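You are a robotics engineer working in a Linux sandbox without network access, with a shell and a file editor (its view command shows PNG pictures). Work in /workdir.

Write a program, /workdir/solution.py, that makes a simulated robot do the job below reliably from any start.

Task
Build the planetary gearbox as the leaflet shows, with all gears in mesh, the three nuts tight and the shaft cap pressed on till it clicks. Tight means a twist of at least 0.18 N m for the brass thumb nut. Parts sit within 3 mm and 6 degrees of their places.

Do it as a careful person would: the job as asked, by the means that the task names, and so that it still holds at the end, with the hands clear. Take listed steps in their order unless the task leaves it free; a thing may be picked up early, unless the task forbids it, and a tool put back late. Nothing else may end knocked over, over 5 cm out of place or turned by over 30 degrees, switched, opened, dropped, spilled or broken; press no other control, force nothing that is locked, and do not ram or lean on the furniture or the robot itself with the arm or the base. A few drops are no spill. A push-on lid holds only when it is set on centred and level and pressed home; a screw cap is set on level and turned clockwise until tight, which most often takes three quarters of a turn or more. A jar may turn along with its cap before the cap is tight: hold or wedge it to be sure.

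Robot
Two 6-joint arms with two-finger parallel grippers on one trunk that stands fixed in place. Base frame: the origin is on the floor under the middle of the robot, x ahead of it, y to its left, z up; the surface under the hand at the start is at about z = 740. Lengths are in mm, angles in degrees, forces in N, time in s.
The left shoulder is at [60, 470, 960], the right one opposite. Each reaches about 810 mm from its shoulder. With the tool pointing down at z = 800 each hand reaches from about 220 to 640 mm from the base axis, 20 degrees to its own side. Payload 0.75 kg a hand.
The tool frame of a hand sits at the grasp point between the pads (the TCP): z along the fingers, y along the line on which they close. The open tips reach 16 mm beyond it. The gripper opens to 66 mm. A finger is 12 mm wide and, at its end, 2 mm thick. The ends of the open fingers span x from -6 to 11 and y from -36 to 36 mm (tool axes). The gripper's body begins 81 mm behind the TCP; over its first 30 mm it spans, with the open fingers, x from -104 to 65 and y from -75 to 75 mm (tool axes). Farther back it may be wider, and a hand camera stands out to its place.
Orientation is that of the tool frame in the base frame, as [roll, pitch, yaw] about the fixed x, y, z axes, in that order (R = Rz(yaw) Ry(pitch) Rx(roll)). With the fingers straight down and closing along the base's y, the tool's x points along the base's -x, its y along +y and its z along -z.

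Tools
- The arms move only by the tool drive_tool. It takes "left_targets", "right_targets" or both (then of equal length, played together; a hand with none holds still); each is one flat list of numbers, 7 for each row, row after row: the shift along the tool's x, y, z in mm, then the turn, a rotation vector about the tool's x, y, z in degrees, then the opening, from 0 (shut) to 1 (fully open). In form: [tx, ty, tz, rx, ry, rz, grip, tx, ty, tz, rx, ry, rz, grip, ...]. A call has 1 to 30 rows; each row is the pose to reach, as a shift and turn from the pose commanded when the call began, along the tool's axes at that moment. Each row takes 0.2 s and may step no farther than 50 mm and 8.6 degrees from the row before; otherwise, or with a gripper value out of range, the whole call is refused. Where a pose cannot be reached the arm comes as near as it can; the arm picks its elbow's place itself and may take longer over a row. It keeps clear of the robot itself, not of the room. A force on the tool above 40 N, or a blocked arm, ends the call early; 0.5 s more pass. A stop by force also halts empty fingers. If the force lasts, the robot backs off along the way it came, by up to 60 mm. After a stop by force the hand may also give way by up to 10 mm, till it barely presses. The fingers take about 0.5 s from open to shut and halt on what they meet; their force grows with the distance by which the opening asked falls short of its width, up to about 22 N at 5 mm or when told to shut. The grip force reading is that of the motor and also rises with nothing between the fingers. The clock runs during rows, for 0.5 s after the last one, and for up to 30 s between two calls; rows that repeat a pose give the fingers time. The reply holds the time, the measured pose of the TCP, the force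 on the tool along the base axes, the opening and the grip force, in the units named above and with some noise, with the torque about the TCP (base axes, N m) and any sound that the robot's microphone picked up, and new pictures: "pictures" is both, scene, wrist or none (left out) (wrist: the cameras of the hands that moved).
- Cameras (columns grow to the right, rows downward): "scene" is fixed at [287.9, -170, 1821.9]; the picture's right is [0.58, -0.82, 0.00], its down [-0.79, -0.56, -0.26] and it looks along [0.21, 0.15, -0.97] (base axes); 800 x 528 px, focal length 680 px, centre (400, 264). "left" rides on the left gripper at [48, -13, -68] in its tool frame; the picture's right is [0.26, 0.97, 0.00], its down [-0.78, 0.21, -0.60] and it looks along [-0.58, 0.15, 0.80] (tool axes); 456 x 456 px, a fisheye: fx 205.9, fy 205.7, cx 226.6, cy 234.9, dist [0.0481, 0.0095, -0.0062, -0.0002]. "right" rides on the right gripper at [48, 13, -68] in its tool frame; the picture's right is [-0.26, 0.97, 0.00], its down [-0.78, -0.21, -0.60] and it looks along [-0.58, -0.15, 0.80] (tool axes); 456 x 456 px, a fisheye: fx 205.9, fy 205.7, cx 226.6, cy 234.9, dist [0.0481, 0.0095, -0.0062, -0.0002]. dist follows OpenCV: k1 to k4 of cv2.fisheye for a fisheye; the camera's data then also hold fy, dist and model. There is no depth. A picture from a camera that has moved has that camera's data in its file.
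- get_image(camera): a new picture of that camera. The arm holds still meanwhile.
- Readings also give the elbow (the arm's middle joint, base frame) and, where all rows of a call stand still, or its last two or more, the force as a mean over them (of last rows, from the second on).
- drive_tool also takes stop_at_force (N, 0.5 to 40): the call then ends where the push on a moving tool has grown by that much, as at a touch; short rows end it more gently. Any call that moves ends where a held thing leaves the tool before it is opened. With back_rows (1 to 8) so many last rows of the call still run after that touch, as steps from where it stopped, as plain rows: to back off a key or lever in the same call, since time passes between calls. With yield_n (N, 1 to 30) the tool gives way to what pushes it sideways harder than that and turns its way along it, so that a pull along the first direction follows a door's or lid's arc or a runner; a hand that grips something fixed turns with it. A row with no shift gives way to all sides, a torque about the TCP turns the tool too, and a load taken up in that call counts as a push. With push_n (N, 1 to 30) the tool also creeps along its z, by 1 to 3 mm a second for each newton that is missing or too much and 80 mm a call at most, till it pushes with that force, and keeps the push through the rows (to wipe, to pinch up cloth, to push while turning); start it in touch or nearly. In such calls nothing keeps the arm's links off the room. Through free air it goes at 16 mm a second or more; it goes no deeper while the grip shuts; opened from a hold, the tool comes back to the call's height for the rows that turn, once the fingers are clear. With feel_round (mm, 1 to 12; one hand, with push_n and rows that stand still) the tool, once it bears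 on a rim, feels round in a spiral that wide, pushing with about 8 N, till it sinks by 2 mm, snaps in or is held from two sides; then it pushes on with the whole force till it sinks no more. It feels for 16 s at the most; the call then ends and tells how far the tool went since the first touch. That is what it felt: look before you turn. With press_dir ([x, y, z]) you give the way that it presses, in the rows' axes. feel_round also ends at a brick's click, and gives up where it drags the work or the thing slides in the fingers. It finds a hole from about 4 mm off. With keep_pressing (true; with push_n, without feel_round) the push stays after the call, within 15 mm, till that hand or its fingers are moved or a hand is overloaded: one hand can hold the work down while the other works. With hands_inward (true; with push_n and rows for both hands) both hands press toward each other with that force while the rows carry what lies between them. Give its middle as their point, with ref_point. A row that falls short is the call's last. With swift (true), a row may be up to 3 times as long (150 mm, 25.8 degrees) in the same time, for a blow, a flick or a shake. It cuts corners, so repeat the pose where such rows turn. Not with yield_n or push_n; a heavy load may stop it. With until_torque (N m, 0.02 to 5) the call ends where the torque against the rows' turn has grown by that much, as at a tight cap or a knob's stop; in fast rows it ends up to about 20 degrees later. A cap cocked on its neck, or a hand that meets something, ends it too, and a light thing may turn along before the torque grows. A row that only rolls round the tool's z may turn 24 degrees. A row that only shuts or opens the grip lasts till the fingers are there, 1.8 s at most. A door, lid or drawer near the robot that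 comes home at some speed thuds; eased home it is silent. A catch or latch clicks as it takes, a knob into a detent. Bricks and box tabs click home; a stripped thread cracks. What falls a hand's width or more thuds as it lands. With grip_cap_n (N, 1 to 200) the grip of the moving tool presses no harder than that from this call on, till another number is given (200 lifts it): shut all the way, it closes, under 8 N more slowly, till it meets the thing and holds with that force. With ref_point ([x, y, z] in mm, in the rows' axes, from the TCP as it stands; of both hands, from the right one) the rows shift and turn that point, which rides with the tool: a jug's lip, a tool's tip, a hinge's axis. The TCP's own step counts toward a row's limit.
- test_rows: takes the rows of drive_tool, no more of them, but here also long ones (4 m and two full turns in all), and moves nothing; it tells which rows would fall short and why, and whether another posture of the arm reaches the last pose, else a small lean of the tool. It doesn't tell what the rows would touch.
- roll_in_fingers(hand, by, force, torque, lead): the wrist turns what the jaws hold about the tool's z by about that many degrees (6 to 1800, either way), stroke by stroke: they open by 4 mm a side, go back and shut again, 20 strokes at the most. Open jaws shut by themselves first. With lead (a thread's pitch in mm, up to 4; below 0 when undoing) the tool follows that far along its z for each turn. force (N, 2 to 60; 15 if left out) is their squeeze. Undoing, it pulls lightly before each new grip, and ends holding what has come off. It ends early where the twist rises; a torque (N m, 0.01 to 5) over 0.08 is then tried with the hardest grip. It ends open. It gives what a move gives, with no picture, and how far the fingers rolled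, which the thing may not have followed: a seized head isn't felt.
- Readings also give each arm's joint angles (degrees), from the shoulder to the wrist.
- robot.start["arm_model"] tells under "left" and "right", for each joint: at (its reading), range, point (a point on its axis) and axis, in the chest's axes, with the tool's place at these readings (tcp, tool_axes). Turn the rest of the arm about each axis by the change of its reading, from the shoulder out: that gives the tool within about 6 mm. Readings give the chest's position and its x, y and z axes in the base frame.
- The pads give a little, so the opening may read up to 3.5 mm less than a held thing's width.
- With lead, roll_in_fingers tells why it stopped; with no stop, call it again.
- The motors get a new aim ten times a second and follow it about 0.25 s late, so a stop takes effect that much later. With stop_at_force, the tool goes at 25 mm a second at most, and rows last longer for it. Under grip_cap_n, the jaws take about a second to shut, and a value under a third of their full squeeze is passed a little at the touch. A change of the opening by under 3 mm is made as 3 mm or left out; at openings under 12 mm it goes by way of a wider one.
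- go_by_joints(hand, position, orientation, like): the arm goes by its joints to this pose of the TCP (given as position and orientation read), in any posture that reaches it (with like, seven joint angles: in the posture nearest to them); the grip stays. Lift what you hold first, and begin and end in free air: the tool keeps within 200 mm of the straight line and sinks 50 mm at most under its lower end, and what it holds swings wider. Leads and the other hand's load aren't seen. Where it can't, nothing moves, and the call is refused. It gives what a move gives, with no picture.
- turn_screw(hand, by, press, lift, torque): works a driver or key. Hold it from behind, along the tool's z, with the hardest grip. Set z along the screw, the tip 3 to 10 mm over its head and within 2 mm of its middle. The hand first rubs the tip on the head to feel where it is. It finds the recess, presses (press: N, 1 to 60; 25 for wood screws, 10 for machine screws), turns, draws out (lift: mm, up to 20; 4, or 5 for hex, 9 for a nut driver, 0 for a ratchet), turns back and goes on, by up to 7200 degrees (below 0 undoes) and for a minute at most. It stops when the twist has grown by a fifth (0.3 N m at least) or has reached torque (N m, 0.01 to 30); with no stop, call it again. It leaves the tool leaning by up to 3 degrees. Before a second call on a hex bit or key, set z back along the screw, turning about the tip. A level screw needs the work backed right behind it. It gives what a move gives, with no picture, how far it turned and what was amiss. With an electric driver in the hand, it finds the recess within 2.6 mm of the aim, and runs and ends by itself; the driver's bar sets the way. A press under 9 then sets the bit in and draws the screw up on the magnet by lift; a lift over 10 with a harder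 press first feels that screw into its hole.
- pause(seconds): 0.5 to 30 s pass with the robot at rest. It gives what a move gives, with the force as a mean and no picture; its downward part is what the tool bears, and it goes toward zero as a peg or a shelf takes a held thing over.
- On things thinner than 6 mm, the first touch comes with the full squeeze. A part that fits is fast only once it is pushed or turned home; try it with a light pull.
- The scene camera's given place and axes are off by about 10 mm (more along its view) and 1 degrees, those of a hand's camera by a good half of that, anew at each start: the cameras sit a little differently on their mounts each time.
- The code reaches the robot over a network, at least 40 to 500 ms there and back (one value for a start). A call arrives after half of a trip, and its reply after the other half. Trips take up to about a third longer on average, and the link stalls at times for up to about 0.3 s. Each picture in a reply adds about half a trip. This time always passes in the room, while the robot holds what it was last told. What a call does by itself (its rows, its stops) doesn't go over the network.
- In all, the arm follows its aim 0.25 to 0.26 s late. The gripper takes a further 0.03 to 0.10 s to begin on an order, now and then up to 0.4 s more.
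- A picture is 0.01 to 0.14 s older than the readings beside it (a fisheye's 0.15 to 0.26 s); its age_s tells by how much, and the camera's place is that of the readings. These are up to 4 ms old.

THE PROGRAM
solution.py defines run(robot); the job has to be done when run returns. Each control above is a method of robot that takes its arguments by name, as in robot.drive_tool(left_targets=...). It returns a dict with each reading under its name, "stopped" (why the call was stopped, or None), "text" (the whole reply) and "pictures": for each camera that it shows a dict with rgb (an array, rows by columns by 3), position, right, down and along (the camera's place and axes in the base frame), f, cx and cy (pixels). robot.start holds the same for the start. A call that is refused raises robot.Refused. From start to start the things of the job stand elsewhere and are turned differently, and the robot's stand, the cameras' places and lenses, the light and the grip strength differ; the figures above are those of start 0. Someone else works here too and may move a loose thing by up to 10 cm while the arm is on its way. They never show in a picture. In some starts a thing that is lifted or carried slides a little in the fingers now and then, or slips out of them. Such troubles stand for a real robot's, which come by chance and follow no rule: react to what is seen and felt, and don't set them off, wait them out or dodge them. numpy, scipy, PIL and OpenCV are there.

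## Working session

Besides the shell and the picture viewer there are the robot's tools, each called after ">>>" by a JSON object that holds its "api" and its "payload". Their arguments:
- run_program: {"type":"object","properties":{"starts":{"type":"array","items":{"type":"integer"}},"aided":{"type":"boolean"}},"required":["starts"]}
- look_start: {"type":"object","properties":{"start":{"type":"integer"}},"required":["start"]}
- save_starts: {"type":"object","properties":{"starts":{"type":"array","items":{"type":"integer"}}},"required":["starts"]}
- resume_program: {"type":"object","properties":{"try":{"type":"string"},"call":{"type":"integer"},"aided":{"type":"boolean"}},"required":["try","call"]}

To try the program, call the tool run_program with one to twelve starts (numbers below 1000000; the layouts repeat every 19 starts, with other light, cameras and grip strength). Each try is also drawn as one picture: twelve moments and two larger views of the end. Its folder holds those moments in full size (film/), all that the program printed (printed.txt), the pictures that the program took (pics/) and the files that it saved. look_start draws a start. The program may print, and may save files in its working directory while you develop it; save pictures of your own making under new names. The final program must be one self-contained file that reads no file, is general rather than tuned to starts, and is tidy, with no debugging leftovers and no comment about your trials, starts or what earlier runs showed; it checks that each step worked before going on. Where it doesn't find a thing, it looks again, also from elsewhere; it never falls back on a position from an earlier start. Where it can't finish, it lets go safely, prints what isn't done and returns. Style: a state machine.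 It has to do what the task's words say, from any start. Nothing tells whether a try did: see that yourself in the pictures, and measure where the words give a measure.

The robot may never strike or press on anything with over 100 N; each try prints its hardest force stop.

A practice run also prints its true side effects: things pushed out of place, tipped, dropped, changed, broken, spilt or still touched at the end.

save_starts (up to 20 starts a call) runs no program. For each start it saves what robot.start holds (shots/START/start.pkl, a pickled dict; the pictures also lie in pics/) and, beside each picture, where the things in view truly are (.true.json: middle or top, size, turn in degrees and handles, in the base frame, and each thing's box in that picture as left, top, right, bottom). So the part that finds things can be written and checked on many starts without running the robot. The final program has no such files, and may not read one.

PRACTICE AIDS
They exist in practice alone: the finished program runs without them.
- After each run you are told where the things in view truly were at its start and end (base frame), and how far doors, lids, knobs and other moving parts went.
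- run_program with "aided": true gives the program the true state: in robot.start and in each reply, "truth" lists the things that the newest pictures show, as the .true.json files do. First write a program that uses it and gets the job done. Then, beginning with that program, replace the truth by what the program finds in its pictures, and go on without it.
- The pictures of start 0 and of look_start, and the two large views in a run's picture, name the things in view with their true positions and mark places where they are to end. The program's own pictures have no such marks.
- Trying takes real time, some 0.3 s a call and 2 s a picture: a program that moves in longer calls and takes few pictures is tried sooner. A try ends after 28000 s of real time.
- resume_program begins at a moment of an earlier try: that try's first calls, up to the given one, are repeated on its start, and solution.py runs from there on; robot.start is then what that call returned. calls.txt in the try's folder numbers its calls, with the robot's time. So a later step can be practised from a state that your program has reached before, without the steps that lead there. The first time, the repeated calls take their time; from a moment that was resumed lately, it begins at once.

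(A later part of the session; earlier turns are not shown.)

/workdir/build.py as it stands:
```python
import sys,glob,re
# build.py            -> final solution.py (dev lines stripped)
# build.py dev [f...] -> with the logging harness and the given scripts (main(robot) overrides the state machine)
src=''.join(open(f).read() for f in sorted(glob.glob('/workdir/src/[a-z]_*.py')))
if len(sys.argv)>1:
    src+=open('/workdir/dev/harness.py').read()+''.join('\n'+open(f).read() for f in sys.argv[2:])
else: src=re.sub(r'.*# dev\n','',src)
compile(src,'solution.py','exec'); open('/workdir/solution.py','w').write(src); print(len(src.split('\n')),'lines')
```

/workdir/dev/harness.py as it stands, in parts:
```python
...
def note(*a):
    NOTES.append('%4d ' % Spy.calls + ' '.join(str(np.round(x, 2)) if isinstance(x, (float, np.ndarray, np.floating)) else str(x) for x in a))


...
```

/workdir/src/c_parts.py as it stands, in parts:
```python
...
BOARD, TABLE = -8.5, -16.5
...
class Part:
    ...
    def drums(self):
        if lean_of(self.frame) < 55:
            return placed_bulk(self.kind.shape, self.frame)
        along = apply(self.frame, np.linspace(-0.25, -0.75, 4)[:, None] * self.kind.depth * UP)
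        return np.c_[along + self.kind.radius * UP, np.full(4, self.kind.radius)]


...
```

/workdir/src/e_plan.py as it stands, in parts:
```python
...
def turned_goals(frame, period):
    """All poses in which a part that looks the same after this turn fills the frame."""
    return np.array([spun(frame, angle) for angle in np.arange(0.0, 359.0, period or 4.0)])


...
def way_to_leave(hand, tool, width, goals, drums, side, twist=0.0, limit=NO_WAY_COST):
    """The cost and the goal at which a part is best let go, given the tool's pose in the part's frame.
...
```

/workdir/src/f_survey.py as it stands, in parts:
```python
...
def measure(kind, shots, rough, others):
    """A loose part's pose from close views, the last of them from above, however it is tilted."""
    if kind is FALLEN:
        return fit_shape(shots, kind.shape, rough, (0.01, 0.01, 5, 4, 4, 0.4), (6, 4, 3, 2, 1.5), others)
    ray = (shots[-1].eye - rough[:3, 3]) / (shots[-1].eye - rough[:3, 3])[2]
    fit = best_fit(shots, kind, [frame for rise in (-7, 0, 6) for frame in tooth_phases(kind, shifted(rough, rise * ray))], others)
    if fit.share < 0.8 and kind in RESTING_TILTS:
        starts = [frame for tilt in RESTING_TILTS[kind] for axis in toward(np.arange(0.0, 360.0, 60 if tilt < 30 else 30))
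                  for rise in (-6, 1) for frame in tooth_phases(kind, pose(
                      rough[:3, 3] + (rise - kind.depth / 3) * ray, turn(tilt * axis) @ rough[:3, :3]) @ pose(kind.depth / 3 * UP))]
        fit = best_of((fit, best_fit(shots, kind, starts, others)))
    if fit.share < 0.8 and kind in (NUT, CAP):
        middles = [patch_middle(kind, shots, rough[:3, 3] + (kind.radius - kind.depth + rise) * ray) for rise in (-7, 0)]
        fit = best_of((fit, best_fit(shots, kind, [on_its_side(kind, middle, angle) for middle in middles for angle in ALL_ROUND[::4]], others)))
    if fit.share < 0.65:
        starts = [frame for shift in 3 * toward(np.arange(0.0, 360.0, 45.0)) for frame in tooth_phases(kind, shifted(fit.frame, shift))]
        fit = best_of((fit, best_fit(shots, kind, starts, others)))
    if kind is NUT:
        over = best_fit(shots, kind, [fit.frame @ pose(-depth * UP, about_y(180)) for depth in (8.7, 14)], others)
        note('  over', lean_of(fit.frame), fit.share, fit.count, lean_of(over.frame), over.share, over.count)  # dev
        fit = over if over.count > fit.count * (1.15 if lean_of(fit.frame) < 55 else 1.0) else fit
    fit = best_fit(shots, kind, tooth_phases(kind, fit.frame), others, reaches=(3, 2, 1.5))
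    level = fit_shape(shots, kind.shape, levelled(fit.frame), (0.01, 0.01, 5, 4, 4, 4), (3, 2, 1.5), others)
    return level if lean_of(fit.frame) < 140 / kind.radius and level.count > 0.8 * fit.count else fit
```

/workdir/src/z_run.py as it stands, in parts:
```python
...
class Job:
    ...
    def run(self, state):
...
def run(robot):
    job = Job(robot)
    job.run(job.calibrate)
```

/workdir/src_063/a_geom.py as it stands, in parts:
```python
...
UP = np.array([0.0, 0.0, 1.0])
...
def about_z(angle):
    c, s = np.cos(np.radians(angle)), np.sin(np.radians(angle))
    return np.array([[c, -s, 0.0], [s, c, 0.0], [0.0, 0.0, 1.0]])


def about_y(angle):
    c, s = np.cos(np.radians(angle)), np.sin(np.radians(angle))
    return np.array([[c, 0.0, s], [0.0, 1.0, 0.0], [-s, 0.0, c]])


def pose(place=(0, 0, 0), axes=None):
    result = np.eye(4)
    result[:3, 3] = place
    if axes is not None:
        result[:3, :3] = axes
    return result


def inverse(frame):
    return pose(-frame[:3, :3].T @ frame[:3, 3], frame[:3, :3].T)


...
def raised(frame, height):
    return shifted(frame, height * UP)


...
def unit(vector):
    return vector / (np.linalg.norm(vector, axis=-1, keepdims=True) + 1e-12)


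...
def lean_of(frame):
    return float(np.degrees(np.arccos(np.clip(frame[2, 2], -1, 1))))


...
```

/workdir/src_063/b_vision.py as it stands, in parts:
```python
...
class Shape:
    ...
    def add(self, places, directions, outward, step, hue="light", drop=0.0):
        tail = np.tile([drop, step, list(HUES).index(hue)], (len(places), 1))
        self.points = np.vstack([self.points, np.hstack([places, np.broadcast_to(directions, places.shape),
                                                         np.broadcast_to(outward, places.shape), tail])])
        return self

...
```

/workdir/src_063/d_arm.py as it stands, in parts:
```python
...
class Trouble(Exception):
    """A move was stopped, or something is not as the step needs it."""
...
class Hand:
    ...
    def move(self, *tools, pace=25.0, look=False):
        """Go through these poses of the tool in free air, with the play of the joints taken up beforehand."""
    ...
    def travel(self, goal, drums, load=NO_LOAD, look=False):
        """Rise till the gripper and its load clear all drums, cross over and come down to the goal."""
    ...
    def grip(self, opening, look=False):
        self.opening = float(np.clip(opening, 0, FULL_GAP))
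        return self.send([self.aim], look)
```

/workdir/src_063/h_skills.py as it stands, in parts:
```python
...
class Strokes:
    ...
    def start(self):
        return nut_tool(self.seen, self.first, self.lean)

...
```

```bash
cd /workdir && sed -i 's/fit.count \* (1.15 if lean_of/fit.count * (1.17 if lean_of/' src/f_survey.py && cat > dev/x64.py <<'E'
STOP_AT = 15
MAX_SETBACKS = 8
def main(robot):
    job = Job(robot)
    real, real_choose = Job.hover, Job.choose
    done = set()
    rng = np.random.default_rng(int(abs(robot.start['left_position'][0]) * 10))
    def choose(self):
        if self.step < 13:
            self.step = 13
            self.work.parts = [p for p in self.work.parts]
        return real_choose(self)
    def hover(self):
        if self.step in done:
            return real(self)
        done.add(self.step)
        hand, carry, work = self.hand, self.carry, self.work
        tilt, high = ((95, 5), (112, 30))[(self.step + int(abs(robot.start['left_position'][0]) * 10)) % 2]
        spot = unit(carry.source[:3, 3] * (1, 1, 0)) * rng.uniform(112, 150) + (BOARD + 13 + high) * UP
        ways = [way_to_leave(hand, inverse(carry.held), 26, turned_goals(pose(spot + up * UP, about_z(a) @ about_y(tilt)) @ pose(5.6 * UP), 0), work.drums(self.part), hand.side_of_wrist, limit=80)
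                for a in np.arange(0.0, 360.0, 20.0) for up in (0, 15, 30)]
        cost, goal = min([w for w in ways if w[1] is not None], key=lambda w: w[0] + w[1][2, 3] / 2 + rng.uniform(0, 4))
        hand.travel(goal @ inverse(carry.held), work.drums(self.part), self.load)
        note('DROP', tilt, cost, (hand.tool @ carry.held)[:3, 3], lean_of(hand.tool @ carry.held))
        hand.grip(45)
        hand.move(raised(hand.tool, 30))
        hand.grip(0)
        raise Trouble('dropped on purpose')
    def tighten(self):
        return self.advance
    Job.hover, Job.choose, Job.tighten = hover, choose, tighten
    return job.run(job.calibrate)
E
python3 build.py dev dev/x64.py
```

```text
2618 lines
```

>>> {"api": "run_program", "payload": {"starts": [130,131,132,133,134,138,139,140], "aided": true}}

```text
start 130: the program ran to its end; ended at 370 s after 159 calls; force stops 0; side effects: none; picture: runs/064_start130/film.png
truly, at the start (base frame, mm): steel dowel middle [430.0, 250.0, 763.0], turned -90.0 degrees; planet gear middle [440.0, 495.0, 759.0], turned -90.0 degrees; steel dowel middle [488.0, 250.0, 763.0], turned -90.0 degrees; planet gear middle [440.0, 420.0, 759.0], turned -90.0 degrees; steel dowel middle [668.0, 149.0, 763.0], turned -88.0 degrees; planet gear middle [362.0, 239.0, 747.0], turned -6.0 degrees; blue bearing middle [510.0, 500.0, 757.0], turned -90.0 degrees; blue bearing middle [510.0, 440.0, 757.0], turned -90.0 degrees; blue bearing middle [510.0, 380.0, 757.0], turned -90.0 degrees; blue bearing middle [510.0, 320.0, 757.0], turned -90.0 degrees; sun gear middle [640.0, 310.0, 780.0], turned -90.0 degrees; ring gear middle [646.0, 430.0, 760.0], turned 25.0 degrees; three-armed cover middle [601.0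, -220.0, 761.0], turned -90.0 degrees; hand crank middle [635.0, -59.0, 765.0], turned -90.0 degrees; brass thumb nut middle [435.0, -40.0, 758.0], turned -90.0 degrees; brass thumb nut middle [435.0, -105.0, 758.0], turned -90.0 degrees
truly, at the end (base frame, mm): steel dowel middle [430.0, 250.0, 763.0], turned -90.0 degrees; planet gear middle [440.0, 495.0, 759.0], turned -90.0 degrees; steel dowel middle [488.0, 250.0, 763.0], turned -90.0 degrees; planet gear middle [440.0, 420.0, 759.0], turned -90.0 degrees; steel dowel middle [668.0, 149.0, 763.0], turned -88.0 degrees; planet gear middle [362.0, 239.0, 747.0], turned -6.0 degrees; blue bearing middle [510.0, 500.0, 757.0], turned -90.0 degrees; blue bearing middle [510.0, 440.0, 757.0], turned -90.0 degrees; sun gear middle [640.0, 310.0, 780.0], turned -90.0 degrees; ring gear middle [646.0, 430.0, 760.0], turned 25.0 degrees; three-armed cover middle [601.0, -220.0, 761.0], turned -90.0 degrees; hand crank middle [635.0, -59.0, 765.0], turned -90.0 degrees; brass thumb nut middle [562.0, 175.0, 815.0], turned -81.0 degrees; brass thumb nut middle [449.0, 111.0, 815.0], turned 103.0 degrees; brass thumb nut middle [367.0, -201.0, 747.0], turned 107.0 degrees; shaft cap middle [470.0, -325.0, 755.0], turned 93.0 degrees
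[' 159 == choose 15 left t 369.6'] 2 setbacks calls 159 real 241 cpu 38

start 131: the program ran to its end; ended at 518 s after 207 calls; force stops 0; side effects: none; picture: runs/064_start131/film.png
truly, at the start (base frame, mm): steel dowel middle [430.0, 150.0, 763.0], turned -90.0 degrees; planet gear middle [339.0, 178.0, 747.0], turned 131.0 degrees; steel dowel middle [488.0, 150.0, 763.0], turned -90.0 degrees; planet gear middle [440.0, 320.0, 759.0], turned -90.0 degrees; steel dowel middle [546.0, 150.0, 763.0], turned -90.0 degrees; planet gear middle [436.0, 194.0, 755.0], turned -38.0 degrees; blue bearing middle [510.0, 400.0, 757.0], turned -90.0 degrees; blue bearing middle [510.0, 340.0, 757.0], turned -90.0 degrees; blue bearing middle [510.0, 280.0, 757.0], turned -90.0 degrees; blue bearing middle [510.0, 220.0, 757.0], turned -90.0 degrees; sun gear middle [640.0, 210.0, 780.0], turned -90.0 degrees; ring gear middle [698.0, 342.0, 757.0], turned -170.0 degrees; three-armed cover middle [601.0, -320.0, 761.0], turned -90.0 degrees; hand crank middle [683.0, -89.0, 765.0], turned -92.0 degrees; brass thumb nut middle [377.0, -249.0, 751.0], turned 26.0 degrees; brass thumb nut middle [435.0, -205.0, 758.0], turned -90.0 degrees
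truly, at the end (base frame, mm): steel dowel middle [430.0, 150.0, 763.0], turned -90.0 degrees; planet gear middle [339.0, 178.0, 747.0], turned 131.0 degrees; steel dowel middle [488.0, 150.0, 763.0], turned -90.0 degrees; planet gear middle [440.0, 320.0, 759.0], turned -90.0 degrees; steel dowel middle [546.0, 150.0, 763.0], turned -90.0 degrees; planet gear middle [436.0, 194.0, 755.0], turned -38.0 degrees; blue bearing middle [510.0, 400.0, 757.0], turned -90.0 degrees; blue bearing middle [510.0, 340.0, 757.0], turned -90.0 degrees; blue bearing middle [510.0, 280.0, 757.0], turned -90.0 degrees; blue bearing middle [510.0, 220.0, 757.0], turned -90.0 degrees; sun gear middle [640.0, 210.0, 780.0], turned -90.0 degrees; ring gear middle [698.0, 342.0, 757.0], turned -170.0 degrees; three-armed cover middle [601.0, -320.0, 761.0], turned -90.0 degrees; hand crank middle [683.0, -90.0, 765.0], turned -92.0 degrees; brass thumb nut middle [450.0, 10.0, 815.0], turned 108.0 degrees; brass thumb nut middle [562.0, 75.0, 815.0], turned -132.0 degrees
[' 207 == choose 15 left t 518.0'] 2 setbacks calls 207 real 355 cpu 80

start 132: the program ran to its end; ended at 413 s after 198 calls; force stops 0; side effects: none; picture: runs/064_start132/film.png
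truly, at the start (base frame, mm): steel dowel middle [430.0, 150.0, 763.0], turned -90.0 degrees; planet gear middle [336.0, 163.0, 747.0], turned 88.0 degrees; steel dowel middle [488.0, 150.0, 763.0], turned -90.0 degrees; planet gear middle [440.0, 320.0, 759.0], turned -90.0 degrees; steel dowel middle [546.0, 150.0, 763.0], turned -90.0 degrees; planet gear middle [440.0, 245.0, 759.0], turned -90.0 degrees; blue bearing middle [510.0, 400.0, 757.0], turned -90.0 degrees; blue bearing middle [510.0, 340.0, 757.0], turned -90.0 degrees; blue bearing middle [510.0, 280.0, 757.0], turned -90.0 degrees; blue bearing middle [510.0, 220.0, 757.0], turned -90.0 degrees; sun gear middle [640.0, 210.0, 780.0], turned -90.0 degrees; ring gear middle [701.0, 361.0, 756.0], turned -8.0 degrees; three-armed cover middle [601.0, -320.0, 761.0], turned -90.0 degrees; hand crank middle [701.0, -109.0, 765.0], turned -92.0 degrees; brass thumb nut middle [435.0, -140.0, 758.0], turned -90.0 degrees; brass thumb nut middle [435.0, -205.0, 758.0], turned -90.0 degrees
truly, at the end (base frame, mm): steel dowel middle [430.0, 150.0, 763.0], turned -90.0 degrees; planet gear middle [336.0, 163.0, 747.0], turned 88.0 degrees; steel dowel middle [488.0, 150.0, 763.0], turned -90.0 degrees; planet gear middle [440.0, 320.0, 759.0], turned -90.0 degrees; steel dowel middle [546.0, 150.0, 763.0], turned -90.0 degrees; planet gear middle [440.0, 245.0, 759.0], turned -90.0 degrees; blue bearing middle [510.0, 400.0, 757.0], turned -90.0 degrees; blue bearing middle [510.0, 340.0, 757.0], turned -90.0 degrees; blue bearing middle [510.0, 280.0, 757.0], turned -90.0 degrees; blue bearing middle [510.0, 220.0, 757.0], turned -90.0 degrees; sun gear middle [640.0, 210.0, 780.0], turned -90.0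 degrees; ring gear middle [701.0, 361.0, 756.0], turned -8.0 degrees; three-armed cover middle [601.0, -320.0, 761.0], turned -90.0 degrees; hand crank middle [701.0, -109.0, 765.0], turned -92.0 degrees; brass thumb nut middle [562.0, 75.0, 815.0], turned 76.0 degrees; brass thumb nut middle [449.0, 10.0, 815.0], turned -87.0 degrees
[' 198 == choose 15 right t 412.9'] 3 setbacks calls 198 real 276 cpu 40

start 133: the program ran to its end; ended at 406 s after 166 calls; force stops 0; side effects: none; picture: runs/064_start133/film.png
truly, at the start (base frame, mm): steel dowel middle [430.0, 150.0, 763.0], turned -90.0 degrees; planet gear middle [440.0, 395.0, 759.0], turned -90.0 degrees; steel dowel middle [488.0, 150.0, 763.0], turned -90.0 degrees; planet gear middle [445.0, 207.0, 755.0], turned -16.0 degrees; steel dowel middle [546.0, 150.0, 763.0], turned -90.0 degrees; planet gear middle [376.0, 145.0, 753.0], turned 53.0 degrees; blue bearing middle [510.0, 400.0, 757.0], turned -90.0 degrees; blue bearing middle [510.0, 340.0, 757.0], turned -90.0 degrees; blue bearing middle [510.0, 280.0, 757.0], turned -90.0 degrees; blue bearing middle [510.0, 220.0, 757.0], turned -90.0 degrees; sun gear middle [640.0, 210.0, 780.0], turned -90.0 degrees; ring gear middle [645.0, 360.0, 760.0], turned 148.0 degrees; three-armed cover middle [601.0, -320.0, 761.0], turned -90.0 degrees; hand crank middle [686.0, -87.0, 765.0], turned 92.0 degrees; brass thumb nut middle [435.0, -140.0, 758.0], turned -90.0 degrees; brass thumb nut middle [435.0, -205.0, 758.0], turned -90.0 degrees
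truly, at the end (base frame, mm): steel dowel middle [430.0, 150.0, 763.0], turned -90.0 degrees; planet gear middle [440.0, 395.0, 759.0], turned -90.0 degrees; steel dowel middle [488.0, 150.0, 763.0], turned -90.0 degrees; planet gear middle [445.0, 207.0, 755.0], turned -16.0 degrees; steel dowel middle [546.0, 150.0, 763.0], turned -90.0 degrees; planet gear middle [376.0, 145.0, 753.0], turned 53.0 degrees; blue bearing middle [510.0, 400.0, 757.0], turned -90.0 degrees; blue bearing middle [510.0, 340.0, 757.0], turned -90.0 degrees; blue bearing middle [510.0, 280.0, 757.0], turned -90.0 degrees; blue bearing middle [510.0, 220.0, 757.0], turned -90.0 degrees; sun gear middle [640.0, 210.0, 780.0], turned -90.0 degrees; ring gear middle [645.0, 360.0, 760.0], turned 148.0 degrees; three-armed cover middle [601.0, -320.0, 761.0], turned -90.0 degrees; hand crank middle [686.0, -87.0, 765.0], turned 92.0 degrees; brass thumb nut middle [561.0, 75.0, 815.0], turned -128.0 degrees; brass thumb nut middle [449.0, 9.0, 815.0], turned -13.0 degrees
[' 166 == choose 15 right t 406.0'] 2 setbacks calls 166 real 299 cpu 65

start 134: the program ran to its end; ended at 482 s after 185 calls; force stops 0; side effects: none; picture: runs/064_start134/film.png
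truly, at the start (base frame, mm): steel dowel middle [480.0, 150.0, 763.0], turned -90.0 degrees; planet gear middle [490.0, 395.0, 759.0], turned -90.0 degrees; steel dowel middle [538.0, 150.0, 763.0], turned -90.0 degrees; planet gear middle [490.0, 320.0, 759.0], turned -90.0 degrees; steel dowel middle [596.0, 150.0, 763.0], turned -90.0 degrees; planet gear middle [416.0, 164.0, 751.0], turned -126.0 degrees; blue bearing middle [560.0, 400.0, 757.0], turned -90.0 degrees; blue bearing middle [560.0, 340.0, 757.0], turned -90.0 degrees; blue bearing middle [560.0, 280.0, 757.0], turned -90.0 degrees; blue bearing middle [560.0, 220.0, 757.0], turned -90.0 degrees; sun gear middle [690.0, 210.0, 780.0], turned -90.0 degrees; ring gear middle [753.0, 345.0, 757.0], turned -35.0 degrees; three-armed cover middle [651.0, -320.0, 761.0], turned -90.0 degrees; hand crank middle [685.0, -158.0, 765.0], turned -90.0 degrees; brass thumb nut middle [485.0, -140.0, 758.0], turned -90.0 degrees; brass thumb nut middle [485.0, -205.0, 758.0], turned -90.0 degrees
truly, at the end (base frame, mm): steel dowel middle [480.0, 150.0, 763.0], turned -90.0 degrees; planet gear middle [490.0, 395.0, 759.0], turned -90.0 degrees; steel dowel middle [538.0, 150.0, 763.0], turned -90.0 degrees; planet gear middle [490.0, 320.0, 759.0], turned -90.0 degrees; steel dowel middle [596.0, 150.0, 763.0], turned -90.0 degrees; planet gear middle [416.0, 164.0, 751.0], turned -126.0 degrees; blue bearing middle [560.0, 400.0, 757.0], turned -90.0 degrees; blue bearing middle [560.0, 340.0, 757.0], turned -90.0 degrees; blue bearing middle [560.0, 280.0, 757.0], turned -90.0 degrees; blue bearing middle [560.0, 220.0, 757.0], turned -90.0 degrees; sun gear middle [690.0, 210.0, 780.0], turned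 -90.0 degrees; ring gear middle [753.0, 345.0, 757.0], turned -35.0 degrees; three-armed cover middle [651.0, -320.0, 761.0], turned -90.0 degrees; hand crank middle [685.0, -158.0, 765.0], turned -90.0 degrees; brass thumb nut middle [613.0, 76.0, 815.0], turned 158.0 degrees; brass thumb nut middle [500.0, 11.0, 815.0], turned 7.0 degrees
[' 185 == choose 15 right t 481.9'] 2 setbacks calls 185 real 306 cpu 53

start 138: the program ran to its end; ended at 513 s after 180 calls; force stops 0; side effects: none; picture: runs/064_start138/film.png
truly, at the start (base frame, mm): steel dowel middle [430.0, 250.0, 763.0], turned -90.0 degrees; planet gear middle [440.0, 495.0, 759.0], turned -90.0 degrees; steel dowel middle [488.0, 250.0, 763.0], turned -90.0 degrees; planet gear middle [348.0, 281.0, 747.0], turned 170.0 degrees; steel dowel middle [546.0, 250.0, 763.0], turned -90.0 degrees; planet gear middle [435.0, 302.0, 755.0], turned 7.0 degrees; blue bearing middle [510.0, 500.0, 757.0], turned -90.0 degrees; blue bearing middle [510.0, 440.0, 757.0], turned -90.0 degrees; blue bearing middle [510.0, 380.0, 757.0], turned -90.0 degrees; blue bearing middle [510.0, 320.0, 757.0], turned -90.0 degrees; sun gear middle [640.0, 310.0, 780.0], turned -90.0 degrees; ring gear middle [707.0, 452.0, 756.0], turned -176.0 degrees; three-armed cover middle [601.0, -220.0, 761.0], turned -90.0 degrees; hand crank middle [635.0, -59.0, 765.0], turned -90.0 degrees; brass thumb nut middle [359.0, -144.0, 747.0], turned -61.0 degrees; brass thumb nut middle [435.0, -105.0, 758.0], turned -90.0 degrees
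truly, at the end (base frame, mm): steel dowel middle [430.0, 250.0, 763.0], turned -90.0 degrees; planet gear middle [440.0, 495.0, 759.0], turned -90.0 degrees; steel dowel middle [488.0, 250.0, 763.0], turned -90.0 degrees; planet gear middle [348.0, 281.0, 747.0], turned 170.0 degrees; steel dowel middle [546.0, 250.0, 763.0], turned -90.0 degrees; planet gear middle [435.0, 302.0, 755.0], turned 7.0 degrees; blue bearing middle [510.0, 500.0, 757.0], turned -90.0 degrees; blue bearing middle [510.0, 440.0, 757.0], turned -90.0 degrees; blue bearing middle [510.0, 380.0, 757.0], turned -90.0 degrees; blue bearing middle [510.0, 320.0, 757.0], turned -90.0 degrees; sun gear middle [640.0, 310.0, 780.0], turned -90.0 degrees; ring gear middle [707.0, 452.0, 756.0], turned -176.0 degrees; three-armed cover middle [601.0, -220.0, 761.0], turned -90.0 degrees; hand crank middle [635.0, -59.0, 765.0], turned -90.0 degrees; brass thumb nut middle [450.0, 111.0, 815.0], turned 129.0 degrees; brass thumb nut middle [563.0, 176.0, 815.0], turned 170.0 degrees
[' 180 == choose 15 left t 512.3'] 3 setbacks calls 180 real 286 cpu 37

start 139: the program ran to its end; ended at 516 s after 223 calls; force stops 0; side effects: none; picture: runs/064_start139/film.png
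truly, at the start (base frame, mm): planet gear middle [436.0, 60.0, 755.0], turned -7.0 degrees; steel dowel middle [538.0, 100.0, 763.0], turned -90.0 degrees; planet gear middle [490.0, 270.0, 759.0], turned -90.0 degrees; steel dowel middle [596.0, 100.0, 763.0], turned -90.0 degrees; planet gear middle [425.0, 136.0, 752.0], turned -165.0 degrees; blue bearing middle [560.0, 350.0, 757.0], turned -90.0 degrees; blue bearing middle [560.0, 290.0, 757.0], turned -90.0 degrees; blue bearing middle [560.0, 230.0, 757.0], turned -90.0 degrees; blue bearing middle [560.0, 170.0, 757.0], turned -90.0 degrees; sun gear middle [690.0, 160.0, 780.0], turned -90.0 degrees; ring gear middle [756.0, 325.0, 755.0], turned -177.0 degrees; three-armed cover middle [651.0, -370.0, 761.0], turned -90.0 degrees; hand crank middle [685.0, -209.0, 765.0], turned -90.0 degrees; brass thumb nut middle [485.0, -190.0, 758.0], turned -90.0 degrees; brass thumb nut middle [485.0, -255.0, 758.0], turned -90.0 degrees; brass thumb nut middle [439.0, -344.0, 755.0], turned 29.0 degrees
truly, at the end (base frame, mm): steel dowel middle [480.0, 100.0, 763.0], turned -90.0 degrees; planet gear middle [436.0, 60.0, 755.0], turned -7.0 degrees; steel dowel middle [538.0, 100.0, 763.0], turned -90.0 degrees; planet gear middle [490.0, 270.0, 759.0], turned -90.0 degrees; steel dowel middle [596.0, 100.0, 763.0], turned -90.0 degrees; planet gear middle [425.0, 136.0, 752.0], turned -165.0 degrees; blue bearing middle [560.0, 350.0, 757.0], turned -90.0 degrees; blue bearing middle [560.0, 290.0, 757.0], turned -90.0 degrees; blue bearing middle [560.0, 230.0, 757.0], turned -90.0 degrees; blue bearing middle [560.0, 170.0, 757.0], turned -90.0 degrees; sun gear middle [690.0, 160.0, 780.0], turned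 -90.0 degrees; ring gear middle [756.0, 325.0, 755.0], turned -177.0 degrees; three-armed cover middle [651.0, -370.0, 761.0], turned -90.0 degrees; hand crank middle [685.0, -208.0, 765.0], turned -90.0 degrees; brass thumb nut middle [612.0, 25.0, 815.0], turned 76.0 degrees; brass thumb nut middle [500.0, -40.0, 815.0], turned -101.0 degrees
[' 223 == choose 15 right t 515.6'] 2 setbacks calls 223 real 353 cpu 73

start 140: the program ran to its end; ended at 429 s after 155 calls; force stops 0; side effects: none; picture: runs/064_start140/film.png
truly, at the start (base frame, mm): steel dowel middle [430.0, 250.0, 763.0], turned -90.0 degrees; planet gear middle [440.0, 495.0, 759.0], turned -90.0 degrees; steel dowel middle [488.0, 250.0, 763.0], turned -90.0 degrees; planet gear middle [440.0, 420.0, 759.0], turned -90.0 degrees; steel dowel middle [546.0, 250.0, 763.0], turned -90.0 degrees; planet gear middle [372.0, 253.0, 752.0], turned 145.0 degrees; blue bearing middle [510.0, 500.0, 757.0], turned -90.0 degrees; blue bearing middle [510.0, 440.0, 757.0], turned -90.0 degrees; blue bearing middle [510.0, 380.0, 757.0], turned -90.0 degrees; blue bearing middle [510.0, 320.0, 757.0], turned -90.0 degrees; sun gear middle [640.0, 310.0, 780.0], turned -90.0 degrees; ring gear middle [692.0, 479.0, 755.0], turned 114.0 degrees; three-armed cover middle [601.0, -220.0, 761.0], turned -90.0 degrees; hand crank middle [675.0, 92.0, 765.0], turned 95.0 degrees; brass thumb nut middle [386.0, -148.0, 755.0], turned -113.0 degrees; brass thumb nut middle [435.0, -105.0, 758.0], turned -90.0 degrees
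truly, at the end (base frame, mm): steel dowel middle [430.0, 250.0, 763.0], turned -90.0 degrees; planet gear middle [440.0, 495.0, 759.0], turned -90.0 degrees; steel dowel middle [488.0, 250.0, 763.0], turned -90.0 degrees; planet gear middle [440.0, 420.0, 759.0], turned -90.0 degrees; steel dowel middle [546.0, 250.0, 763.0], turned -90.0 degrees; planet gear middle [372.0, 253.0, 752.0], turned 145.0 degrees; blue bearing middle [510.0, 500.0, 757.0], turned -90.0 degrees; sun gear middle [640.0, 310.0, 780.0], turned -90.0 degrees; ring gear middle [692.0, 479.0, 755.0], turned 114.0 degrees; three-armed cover middle [601.0, -220.0, 761.0], turned -90.0 degrees; hand crank middle [675.0, 92.0, 765.0], turned 95.0 degrees; brass thumb nut middle [450.0, 110.0, 815.0], turned -158.0 degrees; brass thumb nut middle [562.0, 175.0, 815.0], turned 88.0 degrees; brass thumb nut middle [467.0, -319.0, 755.0], turned -117.0 degrees; shaft cap middle [470.0, -216.0, 755.0], turned 53.0 degrees; gearbox base middle [525.0, 110.0, 779.0], turned -90.0 degrees
[' 155 == choose 15 left t 428.8'] 2 setbacks calls 155 real 253 cpu 39
```

```bash
cd /workdir; ls runs | tail -12; for s in 130 131 132 133 134 138 139 140; do echo "== $s"; grep -i -E "DROP|upside|on its side|over|setback|Setback" runs/064_start$s/notes.txt | head -8 | cut -c1-170; done
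```

```text
063_start1020
063_start1021
063_start1022
063_start1023
064_start130
064_start131
064_start132
064_start133
064_start134
064_start138
064_start139
064_start140
== 130
  41 cover 0.34@96,-328 0.12@26,-330
  45   over 5.17 0.74 184 178.37 0.54 175
  54 == hover 13 left t 149.5
  55 DROP 112 19.29 [ -83.76 -128.84   31.4 ] 111.42
  58 PRINT nut: dropped on purpose
  58 !! dropped on purpose
  58 == recover 13 left t 158.9
  70   over 91.31 0.64 226 88.33 0.58 202
== 131
  41 cover 0.34@94,-330 0.12@130,-270
  44   over 2.79 1.0 265 176.18 0.63 218
  67   over 1.69 0.82 197 175.09 0.62 192
  74 == hover 13 left t 176.6
  75 DROP 112 21.0 [ -81.38 -123.11   35.25] 111.49
  78 PRINT nut: dropped on purpose
  78 !! dropped on purpose
  78 == recover 13 left t 186.3
== 132
  41 cover 0.33@96,-328 0.12@26,-330
  44   over 1.92 0.96 246 176.33 0.62 207
  69   over 1.57 0.85 243 175.21 0.54 207
  86 == hover 13 left t 196.2
  88 DROP 95 19.33 [-81.13 -87.62  14.25] 95.15
  91 PRINT nut: dropped on purpose
  91 !! dropped on purpose
  91 == recover 13 left t 210.8
== 133
  41 cover 0.33@94,-330 0.12@26,-330
  45   over 2.72 0.85 253 169.08 0.58 227
  53 == hover 13 left t 144.0
  54 DROP 112 16.53 [ -74.38 -117.11   34.85] 111.86
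  57 PRINT nut: dropped on purpose
  57 !! dropped on purpose
  57 == recover 13 left t 153.6
  68   over 88.2 0.64 216 94.42 0.41 132
== 134
  41 cover 0.35@96,-330 0.14@28,-330
  45   over 1.86 0.92 262 173.5 0.55 210
  71   over 1.85 0.88 263 173.98 0.57 226
  78 == hover 13 left t 219.4
  80 DROP 95 12.18 [-92.62 -98.61  12.6 ] 95.18
  83 PRINT nut: dropped on purpose
  83 !! dropped on purpose
  83 == recover 13 left t 234.7
== 138
  41 cover 0.31@96,-328 0.12@26,-330
  47   over 0.27 0.94 264 173.13 0.58 220
  54 == hover 13 left t 174.0
  56 DROP 95 11.51 [ -56.76 -124.43   11.04] 94.87
  59 PRINT nut: dropped on purpose
  59 !! dropped on purpose
  59 == recover 13 left t 189.7
  69   over 91.18 0.66 210 88.51 0.49 158
== 139
  44 cover 0.33@96,-328 0.13@26,-328
  47   over 4.1 0.98 250 173.26 0.64 214
  72   over 4.01 0.8 192 174.9 0.61 191
  90 == hover 13 left t 234.8
  91 DROP 95 8.83 [-130.41  -18.49   14.57] 94.97
  94 PRINT nut: dropped on purpose
  94 !! dropped on purpose
  94 == recover 13 left t 243.7
== 140
  41 cover 0.34@96,-328 0.13@132,-270
  47   over 3.15 0.81 211 174.86 0.59 201
  58 == hover 13 left t 180.9
  60 DROP 95 13.56 [ -55.84 -126.81   15.5 ] 95.06
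  63 PRINT nut: dropped on purpose
  63 !! dropped on purpose
  63 == recover 13 left t 197.6
  73   over 2.08 0.71 171 175.8 0.53 171
```

```bash
cd /workdir; python3 build.py; python3 /tmp/chk.py; grep -n -E "note\(|# dev" solution.py | head; wc -l solution.py; cat dev/x64.py
```

```text
2400 lines
write-only attrs []
longest line 156
2399 solution.py
STOP_AT = 15
MAX_SETBACKS = 8
def main(robot):
    job = Job(robot)
    real, real_choose = Job.hover, Job.choose
    done = set()
    rng = np.random.default_rng(int(abs(robot.start['left_position'][0]) * 10))
    def choose(self):
        if self.step < 13:
            self.step = 13
            self.work.parts = [p for p in self.work.parts]
        return real_choose(self)
    def hover(self):
        if self.step in done:
            return real(self)
        done.add(self.step)
        hand, carry, work = self.hand, self.carry, self.work
        tilt, high = ((95, 5), (112, 30))[(self.step + int(abs(robot.start['left_position'][0]) * 10)) % 2]
        spot = unit(carry.source[:3, 3] * (1, 1, 0)) * rng.uniform(112, 150) + (BOARD + 13 + high) * UP
        ways = [way_to_leave(hand, inverse(carry.held), 26, turned_goals(pose(spot + up * UP, about_z(a) @ about_y(tilt)) @ pose(5.6 * UP), 0), work.drums(self.part), hand.side_of_wrist, limit=80)
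                for a in np.arange(0.0, 360.0, 20.0) for up in (0, 15, 30)]
        cost, goal = min([w for w in ways if w[1] is not None], key=lambda w: w[0] + w[1][2, 3] / 2 + rng.uniform(0, 4))
        hand.travel(goal @ inverse(carry.held), work.drums(self.part), self.load)
        note('DROP', tilt, cost, (hand.tool @ carry.held)[:3, 3], lean_of(hand.tool @ carry.held))
        hand.grip(45)
        hand.move(raised(hand.tool, 30))
        hand.grip(0)
        raise Trouble('dropped on purpose')
    def tighten(self):
        return self.advance
    Job.hover, Job.choose, Job.tighten = hover, choose, tighten
    return job.run(job.calibrate)
```

```bash
cd /workdir; for s in 130 131 132 133 134 138 139 140; do echo "== $s"; grep -E "PRINT|!!|  over " runs/064_start$s/notes.txt | cut -c1-150; done; cp -r src src_065; cp solution.py old/solution_065.py
```

```text
== 130
  45   over 5.17 0.74 184 178.37 0.54 175
  58 PRINT nut: dropped on purpose
  58 !! dropped on purpose
  70   over 91.31 0.64 226 88.33 0.58 202
 104   over 2.48 0.81 228 173.89 0.57 203
 119 PRINT nut: dropped on purpose
 119 !! dropped on purpose
 127   over 1.15 0.78 193 177.67 0.6 188
== 131
  44   over 2.79 1.0 265 176.18 0.63 218
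  67   over 1.69 0.82 197 175.09 0.62 192
  78 PRINT nut: dropped on purpose
  78 !! dropped on purpose
  90   over 88.86 0.69 234 89.75 0.45 160
 124   over 38.24 1.0 276 141.48 0.6 222
 138 PRINT nut: dropped on purpose
 138 !! dropped on purpose
 147   over 2.06 0.69 165 177.92 0.84 259
 152   over 1.65 0.86 224 177.86 0.85 288
 176   over 88.18 0.7 226 91.24 0.57 202
== 132
  44   over 1.92 0.96 246 176.33 0.62 207
  69   over 1.57 0.85 243 175.21 0.54 207
  91 PRINT nut: dropped on purpose
  91 !! dropped on purpose
 101 PRINT nut: it has been moved
 101 !! it has been moved
 104   over 5.79 0.73 186 174.11 0.59 195
 141   over 1.24 0.97 248 177.26 0.64 218
 153 PRINT nut: dropped on purpose
 153 !! dropped on purpose
 163   over 88.78 0.67 223 94.28 0.48 157
== 133
  45   over 2.72 0.85 253 169.08 0.58 227
  57 PRINT nut: dropped on purpose
  57 !! dropped on purpose
  68   over 88.2 0.64 216 94.42 0.41 132
  73   over 88.38 0.76 264 91.96 0.53 192
 111   over 3.86 0.96 244 176.35 0.62 206
 123 PRINT nut: dropped on purpose
 123 !! dropped on purpose
 133   over 6.44 0.85 241 172.58 0.58 214
== 134
  45   over 1.86 0.92 262 173.5 0.55 210
  71   over 1.85 0.88 263 173.98 0.57 226
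  83 PRINT nut: dropped on purpose
  83 !! dropped on purpose
  94   over 4.06 0.85 241 172.31 0.54 205
 100   over 1.92 0.85 254 170.66 0.63 248
 136   over 1.95 0.83 235 170.81 0.57 212
 146 PRINT nut: stopped in row 4 (right hand): the held thing left the tool
 146 !! stopped in row 4 (right hand): the held thing left the tool
 153   over 33.62 0.74 195 146.5 0.52 176
== 138
  47   over 0.27 0.94 264 173.13 0.58 220
  59 PRINT nut: dropped on purpose
  59 !! dropped on purpose
  69   over 91.18 0.66 210 88.51 0.49 158
 100   over 0.46 0.88 263 172.93 0.68 269
 107   over 1.73 0.92 261 172.42 0.6 222
 123 PRINT nut: dropped on purpose
 123 !! dropped on purpose
 133   over 88.9 0.67 215 91.25 0.44 145
 141 PRINT nut: stopped in row 4 (left hand): the held thing left the tool
 141 !! stopped in row 4 (left hand): the held thing left the tool
 151   over 1.61 0.8 195 174.82 0.66 207
== 139
  47   over 4.1 0.98 250 173.26 0.64 214
  72   over 4.01 0.8 192 174.9 0.61 191
  94 PRINT nut: dropped on purpose
  94 !! dropped on purpose
 105   over 4.94 0.75 190 175.6 0.57 184
 131   over 14.01 0.57 167 173.99 0.44 167
 158   over 2.41 0.96 242 175.76 0.63 208
 171 PRINT nut: dropped on purpose
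 171 !! dropped on purpose
 180   over 89.28 0.67 215 90.65 0.57 170
== 140
  47   over 3.15 0.81 211 174.86 0.59 201
  63 PRINT nut: dropped on purpose
  63 !! dropped on purpose
  73   over 2.08 0.71 171 175.8 0.53 171
 101   over 1.4 0.69 186 174.74 0.57 206
 115 PRINT nut: dropped on purpose
 115 !! dropped on purpose
 127   over 91.47 0.67 233 87.4 0.52 177
```

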